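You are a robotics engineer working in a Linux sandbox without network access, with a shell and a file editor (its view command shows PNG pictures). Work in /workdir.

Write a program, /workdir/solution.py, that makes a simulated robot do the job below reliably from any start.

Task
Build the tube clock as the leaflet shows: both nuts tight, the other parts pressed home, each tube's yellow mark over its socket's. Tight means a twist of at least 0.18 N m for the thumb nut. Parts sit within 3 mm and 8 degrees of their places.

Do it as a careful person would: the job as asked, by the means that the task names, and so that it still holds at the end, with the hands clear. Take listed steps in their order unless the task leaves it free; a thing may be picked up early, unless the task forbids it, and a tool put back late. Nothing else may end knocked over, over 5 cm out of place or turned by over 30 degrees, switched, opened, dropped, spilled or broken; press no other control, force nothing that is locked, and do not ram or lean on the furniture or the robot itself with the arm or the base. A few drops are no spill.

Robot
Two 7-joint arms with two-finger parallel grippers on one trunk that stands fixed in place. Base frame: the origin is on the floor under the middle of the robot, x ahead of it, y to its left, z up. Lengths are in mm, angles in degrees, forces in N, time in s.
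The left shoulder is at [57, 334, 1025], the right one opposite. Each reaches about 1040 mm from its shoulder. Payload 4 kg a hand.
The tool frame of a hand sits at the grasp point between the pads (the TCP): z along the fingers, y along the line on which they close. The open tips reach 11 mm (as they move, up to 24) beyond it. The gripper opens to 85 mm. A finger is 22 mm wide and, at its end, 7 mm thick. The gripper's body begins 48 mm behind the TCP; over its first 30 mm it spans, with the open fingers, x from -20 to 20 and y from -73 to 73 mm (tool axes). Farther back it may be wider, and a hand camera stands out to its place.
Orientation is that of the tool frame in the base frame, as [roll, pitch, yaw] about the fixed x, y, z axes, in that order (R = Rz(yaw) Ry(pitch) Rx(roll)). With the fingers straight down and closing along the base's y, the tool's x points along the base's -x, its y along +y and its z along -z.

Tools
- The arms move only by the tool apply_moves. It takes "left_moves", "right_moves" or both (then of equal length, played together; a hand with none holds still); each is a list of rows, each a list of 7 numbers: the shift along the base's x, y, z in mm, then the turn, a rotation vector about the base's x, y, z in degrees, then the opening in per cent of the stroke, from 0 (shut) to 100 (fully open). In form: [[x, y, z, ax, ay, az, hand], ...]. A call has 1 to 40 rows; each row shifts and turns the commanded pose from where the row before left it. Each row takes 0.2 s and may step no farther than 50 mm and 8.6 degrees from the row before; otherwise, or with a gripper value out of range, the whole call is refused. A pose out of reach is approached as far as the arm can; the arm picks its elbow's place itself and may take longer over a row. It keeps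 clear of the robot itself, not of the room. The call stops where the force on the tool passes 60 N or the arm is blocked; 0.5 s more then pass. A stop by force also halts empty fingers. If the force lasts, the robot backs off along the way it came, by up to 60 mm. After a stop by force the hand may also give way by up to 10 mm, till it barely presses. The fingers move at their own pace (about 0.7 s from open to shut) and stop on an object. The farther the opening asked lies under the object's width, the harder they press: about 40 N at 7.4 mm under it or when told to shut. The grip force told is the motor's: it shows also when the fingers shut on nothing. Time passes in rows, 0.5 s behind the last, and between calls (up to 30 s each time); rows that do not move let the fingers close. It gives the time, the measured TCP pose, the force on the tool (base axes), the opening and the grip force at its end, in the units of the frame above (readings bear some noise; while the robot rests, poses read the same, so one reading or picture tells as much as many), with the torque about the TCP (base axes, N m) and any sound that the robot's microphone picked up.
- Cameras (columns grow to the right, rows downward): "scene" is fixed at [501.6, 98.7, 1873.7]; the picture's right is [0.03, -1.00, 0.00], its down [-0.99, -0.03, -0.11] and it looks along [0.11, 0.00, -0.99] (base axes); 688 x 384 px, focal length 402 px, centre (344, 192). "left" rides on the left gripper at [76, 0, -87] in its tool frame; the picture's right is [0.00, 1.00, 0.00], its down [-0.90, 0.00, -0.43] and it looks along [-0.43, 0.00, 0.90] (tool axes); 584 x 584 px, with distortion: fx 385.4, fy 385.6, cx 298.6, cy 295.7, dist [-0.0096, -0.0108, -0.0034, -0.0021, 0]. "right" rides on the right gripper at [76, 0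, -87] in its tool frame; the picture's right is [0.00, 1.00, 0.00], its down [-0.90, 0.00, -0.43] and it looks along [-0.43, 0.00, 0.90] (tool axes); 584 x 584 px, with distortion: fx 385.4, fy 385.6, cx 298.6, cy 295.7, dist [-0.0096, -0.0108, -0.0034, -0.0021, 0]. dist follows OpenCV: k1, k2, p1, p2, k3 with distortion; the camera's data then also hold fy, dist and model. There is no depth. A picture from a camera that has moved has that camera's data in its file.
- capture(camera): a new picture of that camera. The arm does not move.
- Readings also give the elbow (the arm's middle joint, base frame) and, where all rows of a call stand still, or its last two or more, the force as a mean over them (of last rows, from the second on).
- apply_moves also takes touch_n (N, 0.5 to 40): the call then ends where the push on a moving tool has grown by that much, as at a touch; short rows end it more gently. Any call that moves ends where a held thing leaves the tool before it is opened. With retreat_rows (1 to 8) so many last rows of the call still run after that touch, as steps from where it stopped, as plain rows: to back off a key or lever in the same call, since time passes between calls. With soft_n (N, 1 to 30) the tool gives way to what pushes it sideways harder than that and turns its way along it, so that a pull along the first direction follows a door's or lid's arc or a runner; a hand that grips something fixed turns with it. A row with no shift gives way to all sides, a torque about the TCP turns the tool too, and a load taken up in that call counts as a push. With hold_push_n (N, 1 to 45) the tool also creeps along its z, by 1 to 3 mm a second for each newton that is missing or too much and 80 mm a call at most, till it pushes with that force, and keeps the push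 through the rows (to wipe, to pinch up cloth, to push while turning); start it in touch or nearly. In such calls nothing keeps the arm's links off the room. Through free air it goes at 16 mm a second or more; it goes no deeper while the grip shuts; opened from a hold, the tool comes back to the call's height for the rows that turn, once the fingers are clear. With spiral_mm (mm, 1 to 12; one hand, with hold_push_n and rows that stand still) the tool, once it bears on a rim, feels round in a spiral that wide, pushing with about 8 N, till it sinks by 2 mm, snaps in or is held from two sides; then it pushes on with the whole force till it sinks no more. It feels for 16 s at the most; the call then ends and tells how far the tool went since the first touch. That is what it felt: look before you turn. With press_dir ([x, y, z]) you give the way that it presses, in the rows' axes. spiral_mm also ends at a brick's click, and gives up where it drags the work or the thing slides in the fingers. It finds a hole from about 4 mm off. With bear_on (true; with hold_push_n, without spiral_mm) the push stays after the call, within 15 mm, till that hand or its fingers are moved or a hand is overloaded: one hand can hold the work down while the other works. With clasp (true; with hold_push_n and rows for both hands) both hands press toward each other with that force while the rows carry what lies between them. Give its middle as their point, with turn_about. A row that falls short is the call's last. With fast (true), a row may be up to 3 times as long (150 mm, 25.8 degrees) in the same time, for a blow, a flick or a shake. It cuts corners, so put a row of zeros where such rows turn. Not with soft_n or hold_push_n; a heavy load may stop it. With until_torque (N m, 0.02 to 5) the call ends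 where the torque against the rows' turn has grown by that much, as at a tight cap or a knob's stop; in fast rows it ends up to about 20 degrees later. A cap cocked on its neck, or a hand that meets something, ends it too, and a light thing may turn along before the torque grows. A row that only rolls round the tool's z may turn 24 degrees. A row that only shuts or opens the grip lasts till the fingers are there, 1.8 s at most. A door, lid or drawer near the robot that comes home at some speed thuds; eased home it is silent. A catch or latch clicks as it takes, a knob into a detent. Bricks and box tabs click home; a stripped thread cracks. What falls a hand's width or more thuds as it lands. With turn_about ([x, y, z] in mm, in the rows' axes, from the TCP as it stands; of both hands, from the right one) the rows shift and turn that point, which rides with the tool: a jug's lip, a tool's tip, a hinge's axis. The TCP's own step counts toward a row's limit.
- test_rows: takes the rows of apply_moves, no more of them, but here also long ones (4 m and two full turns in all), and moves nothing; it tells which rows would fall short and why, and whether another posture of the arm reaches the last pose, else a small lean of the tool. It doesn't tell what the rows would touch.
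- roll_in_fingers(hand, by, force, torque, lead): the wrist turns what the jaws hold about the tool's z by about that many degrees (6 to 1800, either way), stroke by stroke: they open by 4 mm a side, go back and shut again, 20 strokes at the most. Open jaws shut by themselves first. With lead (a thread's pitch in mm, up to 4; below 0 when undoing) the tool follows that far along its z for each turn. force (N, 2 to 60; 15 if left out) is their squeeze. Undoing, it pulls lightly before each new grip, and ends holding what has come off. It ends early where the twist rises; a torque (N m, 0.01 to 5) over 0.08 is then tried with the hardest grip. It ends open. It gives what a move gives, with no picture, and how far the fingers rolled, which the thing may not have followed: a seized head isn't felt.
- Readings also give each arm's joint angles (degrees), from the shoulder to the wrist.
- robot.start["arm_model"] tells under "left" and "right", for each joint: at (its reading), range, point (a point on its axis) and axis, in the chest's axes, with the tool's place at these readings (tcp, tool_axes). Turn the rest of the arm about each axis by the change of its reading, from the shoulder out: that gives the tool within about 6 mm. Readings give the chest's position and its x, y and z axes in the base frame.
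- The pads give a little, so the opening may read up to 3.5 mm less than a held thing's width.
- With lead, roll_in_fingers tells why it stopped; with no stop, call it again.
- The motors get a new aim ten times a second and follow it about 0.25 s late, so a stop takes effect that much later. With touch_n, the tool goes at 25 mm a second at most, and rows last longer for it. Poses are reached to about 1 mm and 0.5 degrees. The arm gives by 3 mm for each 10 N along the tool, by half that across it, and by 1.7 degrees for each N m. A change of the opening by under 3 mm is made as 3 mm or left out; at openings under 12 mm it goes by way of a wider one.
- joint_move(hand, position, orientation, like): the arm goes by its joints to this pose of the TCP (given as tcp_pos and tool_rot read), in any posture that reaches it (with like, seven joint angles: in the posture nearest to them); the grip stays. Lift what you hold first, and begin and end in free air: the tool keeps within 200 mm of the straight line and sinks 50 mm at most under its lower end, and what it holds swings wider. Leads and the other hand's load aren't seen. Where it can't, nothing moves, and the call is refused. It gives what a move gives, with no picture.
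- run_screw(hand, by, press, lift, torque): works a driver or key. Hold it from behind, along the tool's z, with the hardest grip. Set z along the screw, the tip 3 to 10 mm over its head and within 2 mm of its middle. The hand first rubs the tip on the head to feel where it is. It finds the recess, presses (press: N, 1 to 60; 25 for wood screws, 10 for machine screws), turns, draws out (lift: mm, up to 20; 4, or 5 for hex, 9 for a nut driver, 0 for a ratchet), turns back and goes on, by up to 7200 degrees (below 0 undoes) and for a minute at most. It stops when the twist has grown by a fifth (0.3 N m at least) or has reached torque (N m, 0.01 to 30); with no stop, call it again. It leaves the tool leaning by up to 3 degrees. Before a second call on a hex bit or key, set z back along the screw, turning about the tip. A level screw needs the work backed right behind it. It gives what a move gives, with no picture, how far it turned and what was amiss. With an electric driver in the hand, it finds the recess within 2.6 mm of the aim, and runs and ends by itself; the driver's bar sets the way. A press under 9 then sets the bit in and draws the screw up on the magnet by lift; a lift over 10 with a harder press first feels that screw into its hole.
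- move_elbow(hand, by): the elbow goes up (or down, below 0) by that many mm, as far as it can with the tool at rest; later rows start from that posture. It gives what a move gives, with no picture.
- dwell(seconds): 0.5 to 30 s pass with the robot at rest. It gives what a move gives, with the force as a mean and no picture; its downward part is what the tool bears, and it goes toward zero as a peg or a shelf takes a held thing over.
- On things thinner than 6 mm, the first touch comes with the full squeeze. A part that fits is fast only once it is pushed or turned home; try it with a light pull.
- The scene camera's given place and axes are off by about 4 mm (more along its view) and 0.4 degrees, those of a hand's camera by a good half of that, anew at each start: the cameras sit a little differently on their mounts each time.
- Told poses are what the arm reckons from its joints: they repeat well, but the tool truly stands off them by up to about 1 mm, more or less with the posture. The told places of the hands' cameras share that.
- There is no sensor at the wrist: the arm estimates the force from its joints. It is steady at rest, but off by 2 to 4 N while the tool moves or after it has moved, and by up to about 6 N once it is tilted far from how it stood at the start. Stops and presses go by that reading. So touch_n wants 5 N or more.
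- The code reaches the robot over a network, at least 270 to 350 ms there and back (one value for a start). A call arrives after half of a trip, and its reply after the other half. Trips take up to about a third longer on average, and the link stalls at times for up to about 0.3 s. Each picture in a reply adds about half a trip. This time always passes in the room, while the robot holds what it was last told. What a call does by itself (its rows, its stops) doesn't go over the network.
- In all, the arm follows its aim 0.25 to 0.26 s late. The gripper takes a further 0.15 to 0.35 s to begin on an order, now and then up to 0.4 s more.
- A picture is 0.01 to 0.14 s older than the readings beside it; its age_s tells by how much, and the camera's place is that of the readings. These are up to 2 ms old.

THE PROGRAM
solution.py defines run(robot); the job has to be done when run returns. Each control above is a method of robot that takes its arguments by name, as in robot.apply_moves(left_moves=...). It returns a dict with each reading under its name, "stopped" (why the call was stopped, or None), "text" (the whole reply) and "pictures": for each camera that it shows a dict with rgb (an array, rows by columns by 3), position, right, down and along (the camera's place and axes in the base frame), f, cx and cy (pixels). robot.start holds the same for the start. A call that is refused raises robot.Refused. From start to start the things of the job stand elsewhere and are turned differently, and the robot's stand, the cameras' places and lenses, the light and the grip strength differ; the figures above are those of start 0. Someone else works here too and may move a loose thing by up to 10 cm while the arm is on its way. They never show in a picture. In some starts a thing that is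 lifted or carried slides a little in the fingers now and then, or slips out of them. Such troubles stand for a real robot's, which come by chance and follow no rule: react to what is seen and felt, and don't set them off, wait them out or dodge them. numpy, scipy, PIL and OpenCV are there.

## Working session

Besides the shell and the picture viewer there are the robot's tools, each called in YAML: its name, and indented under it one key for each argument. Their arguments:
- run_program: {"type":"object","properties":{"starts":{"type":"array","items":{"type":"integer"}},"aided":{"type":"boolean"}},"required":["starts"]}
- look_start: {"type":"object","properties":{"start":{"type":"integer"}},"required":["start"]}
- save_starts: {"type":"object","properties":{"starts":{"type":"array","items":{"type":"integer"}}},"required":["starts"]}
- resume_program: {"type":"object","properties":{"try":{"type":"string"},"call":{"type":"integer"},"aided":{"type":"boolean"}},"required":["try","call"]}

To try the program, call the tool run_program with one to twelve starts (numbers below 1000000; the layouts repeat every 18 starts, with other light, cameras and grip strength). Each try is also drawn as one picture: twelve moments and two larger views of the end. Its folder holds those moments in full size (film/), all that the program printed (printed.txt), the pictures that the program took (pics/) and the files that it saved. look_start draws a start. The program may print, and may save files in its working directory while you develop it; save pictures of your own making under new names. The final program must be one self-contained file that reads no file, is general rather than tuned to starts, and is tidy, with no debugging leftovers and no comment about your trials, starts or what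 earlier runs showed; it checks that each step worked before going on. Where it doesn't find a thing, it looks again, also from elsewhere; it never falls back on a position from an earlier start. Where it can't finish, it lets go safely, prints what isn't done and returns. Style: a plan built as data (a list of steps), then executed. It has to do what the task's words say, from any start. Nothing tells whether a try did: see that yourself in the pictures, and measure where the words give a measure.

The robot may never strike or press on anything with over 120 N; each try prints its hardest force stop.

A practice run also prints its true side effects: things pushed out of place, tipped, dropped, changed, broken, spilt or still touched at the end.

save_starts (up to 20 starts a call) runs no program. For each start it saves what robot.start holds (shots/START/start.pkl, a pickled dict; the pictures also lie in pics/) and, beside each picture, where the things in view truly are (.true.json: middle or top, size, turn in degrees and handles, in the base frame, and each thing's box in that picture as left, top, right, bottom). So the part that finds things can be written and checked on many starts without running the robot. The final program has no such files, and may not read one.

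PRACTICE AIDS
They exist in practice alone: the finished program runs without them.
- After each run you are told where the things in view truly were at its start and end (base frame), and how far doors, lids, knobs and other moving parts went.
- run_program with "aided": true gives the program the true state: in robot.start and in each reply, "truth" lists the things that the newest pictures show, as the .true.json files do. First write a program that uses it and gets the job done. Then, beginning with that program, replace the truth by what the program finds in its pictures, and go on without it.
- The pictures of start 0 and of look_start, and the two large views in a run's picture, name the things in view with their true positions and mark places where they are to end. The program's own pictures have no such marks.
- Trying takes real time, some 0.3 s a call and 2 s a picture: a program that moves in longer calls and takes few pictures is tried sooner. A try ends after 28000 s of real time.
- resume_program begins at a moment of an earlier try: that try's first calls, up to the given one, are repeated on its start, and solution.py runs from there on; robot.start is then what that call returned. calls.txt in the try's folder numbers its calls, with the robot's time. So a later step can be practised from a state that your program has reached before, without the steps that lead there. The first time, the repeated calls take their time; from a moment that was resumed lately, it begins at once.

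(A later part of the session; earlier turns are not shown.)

```bash
cd /workdir && cat dev/src/h_plan.py
```

```text
# ---------------------------------------------------------------- room for the hand

GAPE, RELEASE, GAPE_PRICES = 16.0, 7.0, {16.0: 0.0, 10.0: 0.4, 6.0: 1.4}


def hand_boxes(width):
    """The middles and half sizes of boxes that enclose the hand at this opening; the first six are the fingers."""
    tip, y = tip_depth(width), width / 2
    one_side = np.array([[(-11, y, tip - 38), (11, y + 7, tip)], [(-6.5, y + 7, tip - 42), (6.5, y + 13.3, tip - 6.5)],
                         [(-14, y + 1, tip - 58), (14, y + 15, tip - 39)], [(-14, y + 15, tip - 58), (14, y + 34, tip - 44)],
                         [(-20, 5, -90), (20, 58 + 0.19 * width, tip - 57)]])
    rest = [[(-20, -20, -100), (20, 20, -47)], [(-38, -42, -150), (38, 42, -97)], [(36, -14, -124), (99, 14, -84)],
            [(-58, -17, -125), (-30, 17, -86)], [(0, -48, -184), (84, 48, -132)], [(-46, -46, -350), (46, 46, -150)]]
    boxes = np.vstack([np.stack([one_side, one_side * (1, -1, 1)], 1).reshape(-1, 2, 3), rest])
    return boxes.mean(1), np.abs(boxes[:, 1] - boxes[:, 0]) / 2


def skin(middle, half, spacing):
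    """Points all over a box."""
    points = lattice(*(np.linspace(-1, 1, int(np.ceil(2 * h / spacing)) + 1) for h in half))
    return middle + half * points[np.abs(points).max(1) == 1]


@functools.lru_cache(None)
def hand_points(width):
    """Points on the fingers, and on the rest of the hand."""
    boxes = list(zip(*hand_boxes(width)))
    return np.vstack([skin(*b, 4.5) for b in boxes[:4]] + [skin(*b, 7) for b in boxes[4:6]]), \
        np.vstack([skin(*b, 15 if b[0][2] > -130 else 25) for b in boxes[6:]])


def hands_apart(first, first_width, seconds, second_width):
    """The least gap between a hand at one pose and a hand at each of several others."""
    (a, half_a), (b, half_b) = hand_boxes(first_width), hand_boxes(second_width)
    relative = inv(first) @ seconds
    R, p = relative[:, :3, :3], relative[:, :3, 3]
    b_in_a, a_in_b = R @ b.T + p[..., None], R.transpose(0, 2, 1) @ (a.T - p[..., None])
    wide_b, wide_a = np.abs(R) @ half_b.T, np.abs(R).transpose(0, 2, 1) @ half_a.T
    gaps = np.full((len(seconds), len(a), len(b)), -np.inf)
    for k in range(3):
        np.maximum(gaps, np.abs(b_in_a[:, k, None] - a[:, k, None]) - wide_b[:, k, None] - half_a[:, k, None], out=gaps)
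        np.maximum(gaps, np.abs(a_in_b[:, k, :, None] - b[:, k]) - wide_a[:, k, :, None] - half_b[:, k], out=gaps)
    gaps[:, 6:] -= 4
    gaps[:, :, 6:] -= 4
    return gaps.reshape(len(seconds), -1).min(1)


class Room:
    """The free space over the bench, from the heights of the known things and the likely heights of the rest."""

    def __init__(self, known, clutter):
        self.maps, self.widened = {"known": known, "all": np.maximum(known, clutter)}, {}

    def headroom(self, poses, points, margin, which="all"):
        """For each pose, how far its points stay above all that lies within the margin of them."""
        if (margin, which) not in self.widened:
            disc = np.hypot(*np.mgrid[-15:16, -15:16]) * CELL <= margin
            self.widened[margin, which] = cv2.dilate(self.maps[which].astype(np.float32), disc.astype(np.uint8))
        onto_map = np.diag([1 / CELL, 1 / CELL, 1, 1]) @ shift(*-BENCH[:, 0]) @ poses
        points = np.c_[points, np.ones(len(points))].T.astype(np.float32)
        row, column, z = onto_map[:, :3].transpose(1, 0, 2).astype(np.float32) @ points
        return (z - cv2.remap(self.widened[margin, which], column, row, cv2.INTER_NEAREST, borderValue=0)).min(1)

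    def crowding(self, poses, shut, opened):
        """What speaks against a hand that opens and shuts at these poses: 0 with ample room, inf if it would hit."""
        (fingers, body), tips = hand_points(round(opened)), hand_points(round(shut))[0]
        fingers = np.vstack([fingers, tips[tips[:, 2] > 5]])
        cost = np.zeros(len(poses))
        for which, points, margin, height, price in (
                ("known", fingers, 0, 0.8, np.inf), ("known", body, 7, 4, np.inf), ("known", fingers, 2, 0.8, 3),
                ("all", fingers, 2, 0.8, 4), ("all", body, 7, 4, 4), ("all", fingers, 4.5, 0.8, 0.8),
                ("all", fingers, 9, 0.8, 0.3), ("all", body, 16, 12, 0.6)):
            left = np.flatnonzero(np.isfinite(cost))
            if len(left):
                cost[left[self.headroom(poses[left], points, margin, which) < height]] += price
        return cost


# ---------------------------------------------------------------- ways to hold a part

ROUND, STANDING = ("nut", "knob", "lamp"), (*MODULES, "nut", "knob")
ALL_ROUND = range(0, 360, 15)


def grips(kind):
    """Where pads can hold a kind: turns about its z, width, half length and z span of the faces, aims and bites."""
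    if kind in MODULES:
        _, length, width, _ = MODULES[kind]
        return [(turns, 2 * across, along, (0, 10), [5], np.arange(-2.5, 8))
                for turns, across, along in (((0, 180), width, length), ((90, 270), length, width))]
    return {"plate": [((0, 180), 48, 30, (0, 4), [2], (4, 6, 8, 10))],
            "nut": [(ALL_ROUND, 25.6, 0, (5, 15), [10], (0, 2, 4, 6, 7.5))],
            "knob": [(ALL_ROUND, 21, 0, (0, 15.5), [8], (-1.5, 0.5, 2.5, 4, 5.5, 8))],
            "lamp": [(ALL_ROUND, 11.2, 0, (8, 50), [24, 32, 40], (3.5, 10))],
            "tube": [(ALL_ROUND, 20.2, 0, (8, 19), [9, 13.5, 18], (3.5, 6, 8)),
                     (ALL_ROUND, 18, 0, (19, 59), [34, 41, 48], (3.5, 6, 8, 12)),
                     ((0, 180), 6, 5, (1, 8), [-5, -7], (3, 6)), ((90, 270), 11, 3, (1, 8), [-5, -7], (3, 6))]}[kind]


def grip_flaw(kind, tool, width, half, span):
    """What speaks against a hold whose pads close along the part's y: little of the faces held, or off centre."""
    def on_pad(xs, zs):
        faces = lattice(xs, [0], zs)
        x, _, z = put(inv(tool), faces).T
        return faces, np.minimum(11 - np.abs(x), 18.75 - np.abs(z - tip_depth(width) + 18.75))
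    on_peg = kind == "tube" and span[0] < 8
    if kind == "tube" and width < 20 and on_pad((-10, 0, 10) if on_peg else [0], np.arange(8, 19.1))[1].max() > -1.9:
        return np.inf
    faces, inside = on_pad(np.arange(-half, half + 0.1), np.arange(span[0] + 0.5, span[1]))
    held = np.clip(inside / (2 if half else 5), 0, 1)
    enough = held.sum() / (np.diff(span)[0] * min(15, 2 * half) if half else min(0.75 * np.diff(span)[0], 18))
    if enough < 0.3:
        return np.inf
    return 3 * max(1 - enough, 0) + 0.12 * abs(held @ faces[:, 0] / held.sum()) + 1.5 * on_peg


class Holds:
    """The ways to hold a kind of part: the tool's poses in its frame, with the widths and what speaks against them."""

    def __init__(self, kind):
        hull, table, family = Solid(SHAPES[kind].corners, "", False), [], 0
        for turns, width, half, span, aims, bites in grips(kind):
            fingers, body = hand_points(round(width))
            behind = np.vstack([fingers[fingers[:, 2] < tip_depth(width) - 40], body])
            for lean, aim, bite in itertools.product(ALL_ROUND, aims, bites):
                tool = shift(z=aim) @ turn("y", 180 + lean) @ shift(z=bite - tip_depth(width))
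                flaw, family = grip_flaw(kind, tool, width, half, span), family + 1
                if np.isfinite(flaw) and hull.distance(put(tool, behind)).min() > 2:
                    low = put(tool, np.vstack([*hand_points(round(width + GAPE)), fingers]))[:, 2].min()
                    table += [(turn("z", spin) @ tool, width, flaw, family, low) for spin in turns]
        self.tools, self.widths, self.flaws, self.families, self.lows = map(np.array, zip(*table))


HOLDS = functools.lru_cache(None)(Holds)


def tilt(poses):
    """How far the tool is from pointing straight down, in degrees."""
    return np.degrees(np.arccos(np.clip(-poses[..., 2, 2], -1, 1)))


def reach_cost(arm, room, poses, widths, gape, steepest):
    """What speaks against working at these poses with the fingers that much wider than the widths."""
    cost = np.where(tilt(poses) > steepest, np.inf, arm.strain(poses) + (tilt(poses) / 35) ** 2)
    for width in np.unique(widths):
        some = np.flatnonzero(np.isfinite(cost) & (widths == width))
        cost[some] += room.crowding(poses[some], width, width + gape)
    return cost


def levelled(kind, T):
    """The pose of a round part, turned a little about its axis so that one of its holds closes level."""
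    if kind not in (*ROUND, "tube") or abs(T[2, 2]) > 0.995:
        return T
    return T @ turn("z", (np.degrees(np.arctan2(T[2, 1], T[2, 0])) + 7.5) % 15 - 7.5)


def best(costs, count):
    order = np.argsort(costs)[:count]
    return order[np.isfinite(costs[order])]


Pick = collections.namedtuple("Pick", "cost arm hold tool gape")


class Route:
    """The cheapest way for a part to its seat: straight there, from hand to hand, or set down and taken anew."""

    HAND_OVER, SET_DOWN = 4.0, 4.5

    def __init__(self, arms, kind, goal, room):
        self.arms, self.kind, self.goal, self.room, self.holds = arms, kind, goal, room, HOLDS(kind)
        holds, self.seats = self.holds, {}
        for arm in arms:
            costs = self.seating(arm, goal @ holds.tools, holds.widths)
            if kind in ROUND:
                costs = np.array(ndimage.minimum(costs, holds.families, holds.families))
            self.seats[arm] = costs
        standing = self.standing(holds.tools, holds.lows - 0.8) + holds.flaws
        self.anew, self.next_arm, self.next_hold = min(
            ((standing + self.seats[arm]).min() + self.SET_DOWN, k, (standing + self.seats[arm]).argmin())
            for k, arm in enumerate(arms))
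        self.onward = {arm: np.minimum(self.seats[arm] + holds.flaws, standing + self.anew) for arm in arms}

    def other(self, arm):
        return self.arms[1 - self.arms.index(arm)]

    def seating(self, arm, poses, widths):
        cost = reach_cost(arm, self.room, poses, widths, RELEASE, 4 if self.kind == "nut" else 48)
        if self.kind == "tube":
            eyes = unit((poses[:, :3, :3] @ MOUNT[:3, 3] + poses[:, :3, 3] - self.goal[:3, 3]) @ self.goal[:3, :2])
            cost += 3 * np.clip(eyes[:, 1] + 0.55, 0, 0.7)
        return cost

    def standing(self, tools, lows):
        return np.where((lows > 0) & (tilt(tools) < 50) & (self.kind in STANDING), (tilt(tools) / 45) ** 2, np.inf)

    def seat_now(self, arm, tool, width):
        """The cost of seating the part from this hold, and its turn about its own z in the seat."""
        spins = np.array([turn("z", spin) for spin in (range(0, 360, 10) if self.kind in ROUND else [0])])
        costs = self.seating(arm, self.goal @ spins @ tool, np.full(len(spins), width))
        return costs.min(), spins[costs.argmin()]

    def passing(self, tool, width, some):
        """What speaks against passing the part from this hold to each of some holds of the table."""
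        tools, widths = self.holds.tools[some], self.holds.widths[some]
        facing = -tools[:, :3, 2] @ tool[:3, 2]
        apart = np.where(facing > -0.35, 99.0, 0.0)
        for other in np.unique(widths):
            for gape in (0, GAPE):
                left = np.flatnonzero((widths == other) & (apart > 1.5))
                if len(left):
                    apart[left] = np.minimum(apart[left], hands_apart(tool, width + gape, tools[left], other + gape))
        cost = self.HAND_OVER + 0.3 * np.clip(8 - apart, 0, None) + 4 * np.clip(-facing, 0, None)
        return np.where(apart > 1.5, cost, np.inf)

    def hand_over(self, arm, tool, width, twice=False):
        """The cost from here on if the other hand takes the part, and the hold in which it does."""
        holds, onward = self.holds, self.onward[self.other(arm)]
        some = np.flatnonzero(holds.flaws < 0.6)[::7] if twice else best(onward, 400)
        costs = self.passing(tool, width, some) + (holds.flaws[some] if twice else onward[some])
        if twice:
            some, costs = some[best(costs, 60)], costs[best(costs, 60)]
            costs += [self.hand_over(self.other(arm), holds.tools[k], holds.widths[k])[0] for k in some]
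        return (costs.min(), some[costs.argmin()]) if len(some) else (np.inf, None)

    def next_move(self, arm, tool, width):
        """What to do with a part in this hold, and the detail of it."""
        low = put(tool, np.vstack(hand_points(round(width))))[:, 2].min()
        moves = [("seat", *self.seat_now(arm, tool, width)), ("pass", *self.hand_over(arm, tool, width)),
                 ("stand", self.standing(tool, low + 1) + self.anew, None)]
        if np.isinf([cost for _, cost, _ in moves]).all():
            moves = [("pass", *self.hand_over(arm, tool, width, True))]
        move, cost, detail = min(moves, key=lambda move: move[1])
        if np.isinf(cost):
            raise Trouble(f"there is no way to seat the {self.kind} from this hold")
        return move, detail

    def pick(self, T, room, favoured=None):
        """The best way to take the part from the pose T. A favoured tool pose is kept if it can be."""
        holds, poses, found = self.holds, levelled(self.kind, T) @ self.holds.tools, (np.inf, None, None)
        extra = 6 * np.abs(poses[:, 2, 1]) * (self.kind in (*ROUND, "tube"))
        if favoured is not None:
            extra += 0.5 * np.linalg.norm(poses[:, :3, :3] - favoured[:3, :3], axis=(1, 2))
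        gapes = {arm: np.array([reach_cost(arm, room, poses, holds.widths, gape, 62) + price
                                for gape, price in GAPE_PRICES.items()]) for arm in self.arms}
        costs = {arm: gapes[arm].min(0) + extra for arm in self.arms}
        for arm in self.arms:
            k = (costs[arm] + self.onward[arm]).argmin()
            found = min(found, (costs[arm][k] + self.onward[arm][k], arm, k), key=lambda way: way[0])
        for twice, count in ((False, 60), (True, 4)):
            for arm in self.arms:
                for k in best(costs[arm] + holds.flaws, count):
                    cost = costs[arm][k] + holds.flaws[k]
                    if cost + self.HAND_OVER * (1 + twice) < found[0]:
                        cost += self.hand_over(arm, holds.tools[k], holds.widths[k], twice)[0]
                        found = min(found, (cost, arm, k), key=lambda way: way[0])
        cost, arm, k = found
        return Pick(cost, arm, k, poses[k], list(GAPE_PRICES)[gapes[arm][:, k].argmin()]) if arm else Pick(*found, None, 0)


def meeting(giver, taker, kind, tools, widths, room):
    """Where the part is to be as it passes between these two holds: low down, and easy for both arms."""
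    across = unit(tools[0][:3, 2] - tools[1][:3, 2])
    square = frame(axes_zy((0, -giver.side, 0), UP) @ axes_zy(across, (0.37, 0.53, 0.76)).T) @ shift(*-SHAPES[kind].centre)
    slants, places = lattice((-25, 0, 25), (-20, 0, 20), ALL_ROUND), lattice((570, 640), (-150, -50, 50), (870, 910, 960, 1020))
    turns = np.array([turn("z", a) @ turn("x", b) @ turn("y", c) @ square for a, b, c in slants])
    poses = (np.array([shift(*place) for place in places])[:, None] @ turns).reshape(-1, 4, 4)
    cost = np.add.outer(places[:, 2] / 150, np.abs(slants[:, :2]).sum(1) / 150).ravel()
    for arm, tool in zip((giver, taker), tools):
        cost += arm.strain(poses @ tool, 2) + arm.strain(poses @ tool @ shift(z=-60), 2)
        cost += np.abs(arm.posture(poses @ tool)[0][:, 6] - arm.joints[6]) / 900
    for k in best(cost, 2000):
        if all(room.headroom((poses[k] @ tool @ shift(z=back))[None], np.vstack(hand_points(round(width + GAPE))), 24)[0] > 20
               for tool, width in zip(tools, widths) for back in (0, -60)):
            return poses[k]
    raise Trouble("the hands can't meet")
```

```bash
cd /workdir && cat dev/src/j_job.py
```

```text
# ---------------------------------------------------------------- doing the job

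HOVER, DOWN, NUT_TORQUE = 45.0, [0, 0, -1], 0.3
SURVEY = {"right": (-60, -230, -400), "left": (70, 230, 390, 550)}


def downward(yaw=0.0, lean=0.0):
    """The tool pointing down, with its camera towards the yaw and its fingers leaning that way."""
    return turn("z", yaw) @ turn("y", -lean) @ frame(np.diag([1.0, -1, -1]))


def raised(T, level):
    return shift(z=max(level - T[2, 3], 0)) @ T


def small(step, mm, degrees):
    return np.linalg.norm(step[:3]) < mm and np.linalg.norm(step[3:]) < degrees


class Job:
    def __init__(self, robot):
        self.robot, self.world = robot, World()
        self.arms = [Arm(robot, "left"), Arm(robot, "right")]

    # ------------------------------------------------------------ getting about

    def outline(self, arm):
        """Points on the hand and on what it holds."""
        points = [*hand_points(round(max(arm.opening, arm.width)))]
        if arm.part:
            low, high = arm.part.shape.corners.min(0), arm.part.shape.corners.max(0)
            points.append(put(arm.grasp, skin((low + high) / 2, (high - low) / 2, 15)))
        return np.vstack(points)

    def travel(self, arm, goal):
        """Takes the hand up, across and down to the goal, no higher than it must."""
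        step, points = 28 if arm.part else ROW_MM, self.outline(arm)
        room = self.world.room() if self.world.base is not None else None
        for level in np.arange(min(arm.pose[2, 3], goal[2, 3]), 1100, 15).tolist() + [1100]:
            start = arm.within_reach(raised(arm.pose, level))
            across = [arm.within_reach(T) for T in (start, *arm.wound(start, raised(goal, level), step))]
            if room is None or room.headroom(np.array(across), points, 22).min() > 12:
                break
        up = between(arm.pose, start, 20) if not small(gap(arm.pose, start), 1, 1) else []
        down = between(across[-1], goal, 20) if not small(gap(across[-1], goal), 0.1, 0.1) else []
        if arm.follow(up + across[0 if up else 1:] + (across[-1:] + down if down else [])):
            return self.check_hold(arm)
        self.check_hold(arm)
        if "out of reach" not in arm.text:
            raise Trouble(f"the {arm.name} arm was stopped on its way: {arm.stopped}")
        arm.go(arm.within_reach(raised(arm.pose, max(level + 70, 980))))
        self.swing(arm, arm.within_reach(raised(goal, max(level + 70, 980))))
        if not arm.go(goal, 20):
            raise Trouble(f"the {arm.name} arm can't get there")
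        self.check_hold(arm)

    def swing(self, arm, goal):
        """Goes by the joints to the goal, in the arm's usual posture."""
        arm.command("joint_move", position=goal[:3, 3].tolist(), like=arm.posture(goal)[0].tolist(),
                    orientation=Rotation.from_matrix(goal[:3, :3]).as_euler("xyz", degrees=True).tolist())

    def park(self, arm):
        place = shift(420, arm.side * 480, 1060) @ downward()
        if not small(gap(arm.pose, place), 20, 20):
            self.travel(arm, place)

    def make_way(self, arm):
        self.park(self.arms[1 - self.arms.index(arm)])

    def check_hold(self, arm):
        if arm.part and not arm.held - 4.5 < arm.width < arm.held + 3:
            part, arm.part = arm.part, None
            part.pose, part.sureness = arm.measured @ arm.grasp, 0.0
            part.pose[2, 3] = MAT_Z
            self.world.loose.append(part)
            raise Trouble(f"the {part.kind} isn't in the {arm.name} hand as it should be")

    # ------------------------------------------------------------ looking

    def survey(self):
        """Looks over the whole bench with both hands."""
        views, tool = [], downward(0, 10)
        for arm in self.arms[::-1]:
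            self.make_way(arm)
            arm.opening, pictures = STROKE, []
            for x, y in [(580, y) for y in SURVEY[arm.name][::-1]] + [(770, y) for y in SURVEY[arm.name]]:
                self.travel(arm, shift(*(x, y, 1060) - (tool @ MOUNT)[:3, 3]) @ tool)
                pictures.append(arm.picture())
            if arm.mount is MOUNT:
                arm.mount = find_mount(pictures, arm.width)[0]
            views += [arm.view(picture) for picture in pictures]
        done = collections.Counter(step.kind for step in self.world.seated)
        self.world.take_stock(views, {kind: count - done[kind] for kind, count in COUNTS.items()})

    def seek(self, thing):
        """Looks from above for a thing that has got away; tells whether it was found near its last place."""
        place, views = middle(thing.kind, thing.pose), []
        arm = min(self.arms, key=lambda arm: (arm.part is not None, -arm.side * place[1]))
        self.make_way(arm)
        arm.opening = STROKE
        for aside in (-45, 45):
            tool = downward(0, 20)
            eye = (max(place[0] - 20, 500), place[1] + aside, 1010 + 50 * (thing.kind == "base"))
            self.travel(arm, arm.within_reach(shift(*eye - (tool @ MOUNT)[:3, 3]) @ tool))
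            views.append(arm.look())
        thing.pose, thing.sureness = self.world.locate(thing, views, 135)
        return thing.sureness > 0.6

    def see_grasp(self, arm, view, trusted=True):
        """Measures how the part lies between the fingers. What a picture tells poorly is trusted not to have changed."""
        part, T = arm.part, view.tool @ arm.grasp
        sight = axes_zy(put(T, part.shape.centre) - view.eye, view.tool[:3, 1])
        spin = (part.kind == "tube") * 36 * np.outer(*[np.r_[0, 0, 0, T[:3, 2]]] * 2)

        def fitted(T, depth, slant):
            prior = np.linalg.inv(np.linalg.inv(firmness([2, 0.3, depth, 0.3, slant, 0.3], sight)) + spin)
            return fit_edges(part.shape, T, [view], prior, (6, 4, 3, 2, 2), 0.7)
        found, met = fitted(T, *((0.15, 0.3) if trusted else (0.6, 1.5)))
        if np.linalg.norm(middle(part.kind, found) - middle(part.kind, T)) > 1.5 or met < 0.5:
            slid, _ = LOOKS[part.kind].climb(T, [view], (4, 0.1, 4, 0.1, 10, 0.1), axes=view.tool, rim=0.3)
            found, met = max([(found, met + 0.05), fitted(T, 2, 4), fitted(slid, 2, 4)], key=lambda fit: fit[1])
        arm.grasp = inv(view.tool) @ found
        return met

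    def see_base(self, arm, view):
        """Measures where the base stands."""
        base, offsets = self.world.base, lattice(*[np.arange(-6, 6.1, 0.75)] * 2, [0])
        hiding = [(arm.part.shape, view.tool @ arm.grasp)] if arm.part else []
        T = shift(*base.pose[:2, 3], MAT_Z) @ turn("z", heading(base.pose))
        T[:3, 3] += offsets[(edge_sweep(base.shape, T, view, offsets) - 0.01 * (offsets ** 2).sum(1)).argmax()]
        T, met = fit_edges(base.shape, T, [view], firmness([3, 3, 0.1, 0.02, 0.02, 1]), (6, 4, 3, 2, 2), 1.0, hiding)
        if met < 0.35:
            base.sureness = 0.0
            raise Trouble("the base isn't where it was")
        base.pose = T
        return met

    # ------------------------------------------------------------ picking up

    def fetch(self, route):
        """Picks up a loose part of the route's kind; gives the arm that holds it."""
        world = self.world
        ways = [(route.pick(thing.pose, world.room(thing)), thing) for thing in world.loose if thing.kind == route.kind]
        if not ways:
            raise Trouble(f"no {route.kind} is to be seen")
        (pick, thing), views = min(ways, key=lambda way: way[0].cost + 20 * max(0.8 - way[1].sureness, 0)), []
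        for _ in range(6):
            if not pick.arm:
                raise Trouble(f"the {route.kind} lies where the fingers can't get at it")
            arm, width, last = pick.arm, route.holds.widths[pick.hold], pick
            self.make_way(arm)
            arm.opening = min(width + 45, STROKE)
            aside = shift(*-40 * pick.tool[:3, 0] * (1, 1, 0) + 50 * UP) if not views else np.eye(4)
            self.travel(arm, self.clear_over(arm, aside @ shift(z=HOVER) @ pick.tool))
            views.append(arm.look())
            thing.pose, thing.sureness = world.locate(thing, views[-3:], 8)
            if thing.sureness < 0.6:
                thing.sureness = 0.0
                raise Trouble(f"the {route.kind} isn't where it was")
            pick = route.pick(thing.pose, world.room(thing), last.tool)
            if len(views) > 1 and pick.arm is arm and small(gap(last.tool, pick.tool), 15, 20):
                return self.take(pick, thing, route.holds)
        raise Trouble(f"the {route.kind} can't be made out")

    def clear_over(self, arm, T):
        """The pose, raised until the hand is well clear of all things, and within reach."""
        lack = 8 - self.world.room().headroom(T[None], self.outline(arm), 8)[0]
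        return arm.within_reach(shift(z=max(lack, 0)) @ T)

    def take(self, pick, thing, holds):
        arm, width = pick.arm, holds.widths[pick.hold]
        arm.opening = width + pick.gape
        arm.go(self.clear_over(arm, shift(z=25) @ pick.tool), 15)
        arm.go(pick.tool, 5, touch_n=8)
        if not small(gap(arm.measured, pick.tool), 3, 3):
            arm.go(shift(z=30) @ arm.pose, 15)
            raise Trouble(f"something is in the way of the fingers at the {thing.kind}")
        arm.grip(0)
        self.world.loose.remove(thing)
        arm.part, arm.held, arm.grasp = thing, width, inv(holds.tools[pick.hold])
        self.check_hold(arm)
        arm.go(arm.within_reach(shift(z=30) @ arm.pose), 8)
        self.check_hold(arm)
        self.see_grasp(arm, arm.look())
        return arm

    def let_go(self, arm, gape):
        """Opens the fingers a little and lifts them off the part."""
        arm.part = None
        arm.grip(max(arm.held + gape, arm.width) if arm.width > 2 else 0)
        arm.go(self.clear_over(arm, shift(z=HOVER) @ arm.pose), 8)

    # ------------------------------------------------------------ changing the hold

    def hand_over(self, giver, route, hold):
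        """Passes the part to the other hand; gives that arm."""
        taker, part = route.other(giver), giver.part
        tool, width = route.holds.tools[hold], route.holds.widths[hold]
        place = meeting(giver, taker, part.kind, (inv(giver.grasp), tool), (giver.held, width), self.world.room())
        self.travel(giver, place @ inv(giver.grasp))
        self.see_grasp(giver, giver.look())
        place = giver.pose @ giver.grasp
        taker.opening = width + GAPE
        self.travel(taker, place @ tool @ shift(z=-120))
        taker.go(place @ tool @ shift(z=-30), 20)
        taker.look()
        taker.go(place @ tool, 5, touch_n=8)
        if not small(gap(taker.measured, place @ tool), 3, 3):
            taker.go(taker.pose @ shift(z=-120), 20)
            raise Trouble(f"the hands can't pass the {part.kind}")
        taker.grip(0)
        taker.part, taker.held, taker.grasp = part, width, inv(tool)
        self.check_hold(taker)
        giver.part = None
        giver.grip(giver.held + GAPE)
        giver.go(giver.pose @ shift(z=-70), 12)
        self.park(giver)
        self.see_grasp(taker, taker.look(), False)
        self.check_hold(taker)
        return taker

    def set_down(self, arm, route):
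        """Stands the part upright on a free spot of the mat, where it can be taken in a better hold."""
        world, part, holds = self.world, arm.part, route.holds
        room, grid = world.room(), world.bench.grid[::10, ::10].reshape(-1, 2)
        free = ndimage.distance_transform_edt(np.abs(room.maps["all"] - MAT_Z) < 2, CELL)[::10, ::10].ravel()
        way = np.abs(grid - (580, world.base.pose[1, 3] / 2)).sum(1) / 150 + np.maximum(55 - free, 0) / 10
        spots = best(np.where(free > 28, way, np.inf), 12)
        poses = np.array([shift(*grid[k], MAT_Z) @ turn("z", yaw) for k in spots for yaw in ALL_ROUND]).reshape(-1, 4, 4)
        cost = np.repeat(way[spots], len(ALL_ROUND))
        cost += reach_cost(arm, room, shift(z=2) @ poses @ inv(arm.grasp), np.full(len(poses), arm.held), RELEASE, 60)
        if part.kind not in ROUND:
            cost += reach_cost(self.arms[route.next_arm], room, poses @ holds.tools[route.next_hold],
                               np.full(len(poses), holds.widths[route.next_hold]), GAPE, 60)
        if not np.isfinite(cost).any():
            raise Trouble(f"there is no place to set the {part.kind} down")
        spot = poses[cost.argmin()]
        self.travel(arm, shift(z=15) @ spot @ inv(arm.grasp))
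        self.see_grasp(arm, arm.look())
        arm.go(shift(z=6) @ spot @ inv(arm.grasp), 6)
        arm.go(shift(z=-3) @ spot @ inv(arm.grasp), 1.5, touch_n=5)
        part.pose = spot
        self.let_go(arm, RELEASE + 3)
        world.loose.append(part)

    # ------------------------------------------------------------ seating

    def height(self, arm, step):
        """How far the held part is above its seat."""
        return (inv(self.world.seat(step)) @ arm.measured @ arm.grasp)[2, 3]

    def align(self, arm, step, spin):
        """Brings the part by sight to just over its seat; gives the tool's pose at which it would meet the rim."""
        def tool(height):
            return self.world.seat(step) @ shift(z=step.entry + height) @ spin @ inv(arm.grasp)
        self.travel(arm, tool(16))
        for _ in range(4):
            view = arm.look()
            self.see_grasp(arm, view)
            self.see_base(arm, view)
            if small(gap(arm.pose, tool(5)), 2, 1.5):
                break
            arm.go(tool(5), 5)
            self.check_hold(arm)
        return tool(0)

    def enter(self, arm, step, spin):
        """Lowers the part into the mouth of its seat, and feels round for that if it bears on the rim."""
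        for _ in range(3):
            rim, arm.snapped = self.align(arm, step, spin), False
            over = shift(z=2) @ rim
            arm.follow(between(arm.pose, over, 1.5) + between(over, shift(z=-step.entry - 4) @ rim, 1), touch_n=7)
            print("touch", gap(self.world.seat(step) @ spin, arm.measured @ arm.grasp).round(1))
            if self.height(arm, step) > step.catch + 2 and not arm.snapped:
                arm.stay(2, hold_push_n=10, press_dir=DOWN, spiral_mm=3)
                print("spiral", gap(self.world.seat(step) @ spin, arm.measured @ arm.grasp).round(1))
            self.check_hold(arm)
            if self.height(arm, step) < step.catch + min((step.entry - step.catch) / 2, 3.5) or arm.snapped:
                return
            arm.go(shift(z=step.entry + 8 - self.height(arm, step)) @ arm.pose, 3)
        raise Trouble(f"the {step.kind} doesn't go in")

    def press(self, arm, step):
        """Pushes the part until it snaps home: first as it is held, then on its top with the shut fingers."""
        if not arm.snapped:
            arm.stay(4, hold_push_n=32, press_dir=DOWN)
            print("pushed", self.height(arm, step).round(1))
        if not arm.snapped:
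            self.let_go(arm, RELEASE)
            arm.grip(0)
            top = self.world.seat(step) @ shift(z=SHAPES[step.kind].corners[:, 2].max() + tip_depth(0))
            tool = shift(*top[:3, 3]) @ downward(heading(arm.pose))
            self.travel(arm, shift(z=step.entry + 4) @ tool)
            arm.go(tool, 1, touch_n=7)
            arm.stay(4, hold_push_n=36, press_dir=DOWN)

    def lay(self, arm, step):
        """Beds the plate on its posts, and draws the base nearer by it if a nut would be out of reach."""
        arm.stay(3, hold_push_n=8, press_dir=DOWN)
        if self.height(arm, step) > 2:
            arm.go(shift(z=step.entry + 8) @ arm.pose, 3)
            raise Trouble("the plate doesn't lie on its posts")
        nuts = np.array([self.world.seat(step) @ shift(z=35) @ downward() for step in PLAN if step.fit == "screw"])
        spare = np.max([arm.posture(nuts)[1] for arm in self.arms], 0).min()
        if spare < 12:
            start = arm.measured
            arm.go(shift(-min(20 - spare, 35), 0, 2) @ start, 2)
            self.world.base.pose[:2, 3] += (arm.measured - start)[:2, 3]

    def screw(self, arm, step):
        """Runs the nut down its stud and tightens it."""
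        for _ in range(8):
            arm.command("roll_in_fingers", by=1800, lead=1.0, torque=NUT_TORQUE, force=20)
            print("rolled", self.height(arm, step).round(1))
            if arm.stopped:
                break

    def confirm(self, arm, step):
        view = arm.look()
        self.see_base(arm, view)
        T = self.world.seat(step) @ self.world.seated[step]
        print("confirm", round(merit(step.kind, T, [view]), 2), arm.snapped)

    def install(self, step):
        """Gets a part of the step's kind into its seat."""
        route = Route(self.arms, step.kind, self.world.seat(step), self.world.room(step=step))
        arm = next((arm for arm in self.arms if arm.part), None) or self.fetch(route)
        for _ in range(6):
            move, detail = route.next_move(arm, inv(arm.grasp), arm.held)
            if move == "pass":
                arm = self.hand_over(arm, route, detail)
            elif move == "stand":
                self.set_down(arm, route)
                arm = self.fetch(route)
            else:
                self.enter(arm, step, detail)
                self.world.seated[step] = detail
                self.world.rebuild()
                getattr(self, step.fit)(arm, step)
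                self.let_go(arm, RELEASE)
                return self.confirm(arm, step)
        raise Trouble(f"no hold was found in which to seat the {step.kind}")

    def recover(self, step):
        """Frees the empty hands and finds again what has got away."""
        for arm in self.arms:
            if not arm.part and arm.opening < 5:
                arm.go(self.clear_over(arm, shift(z=20) @ arm.pose), 10)
                arm.grip(40)
        lost = [thing for thing in (self.world.base, *self.world.loose) if not thing.sureness]
        in_sight = [thing for thing in self.world.loose if thing.kind == step.kind] or any(arm.part for arm in self.arms)
        if not in_sight or not all(self.seek(thing) for thing in lost):
            self.survey()

    def carry_out(self, step):
        for _ in range(6):
            try:
                return self.install(step) if step not in self.world.seated else None
            except Trouble as trouble:
                print(f"{step.name}: {trouble}")
                self.recover(step)
        raise Trouble(f"the {step.name} couldn't be fitted")
```

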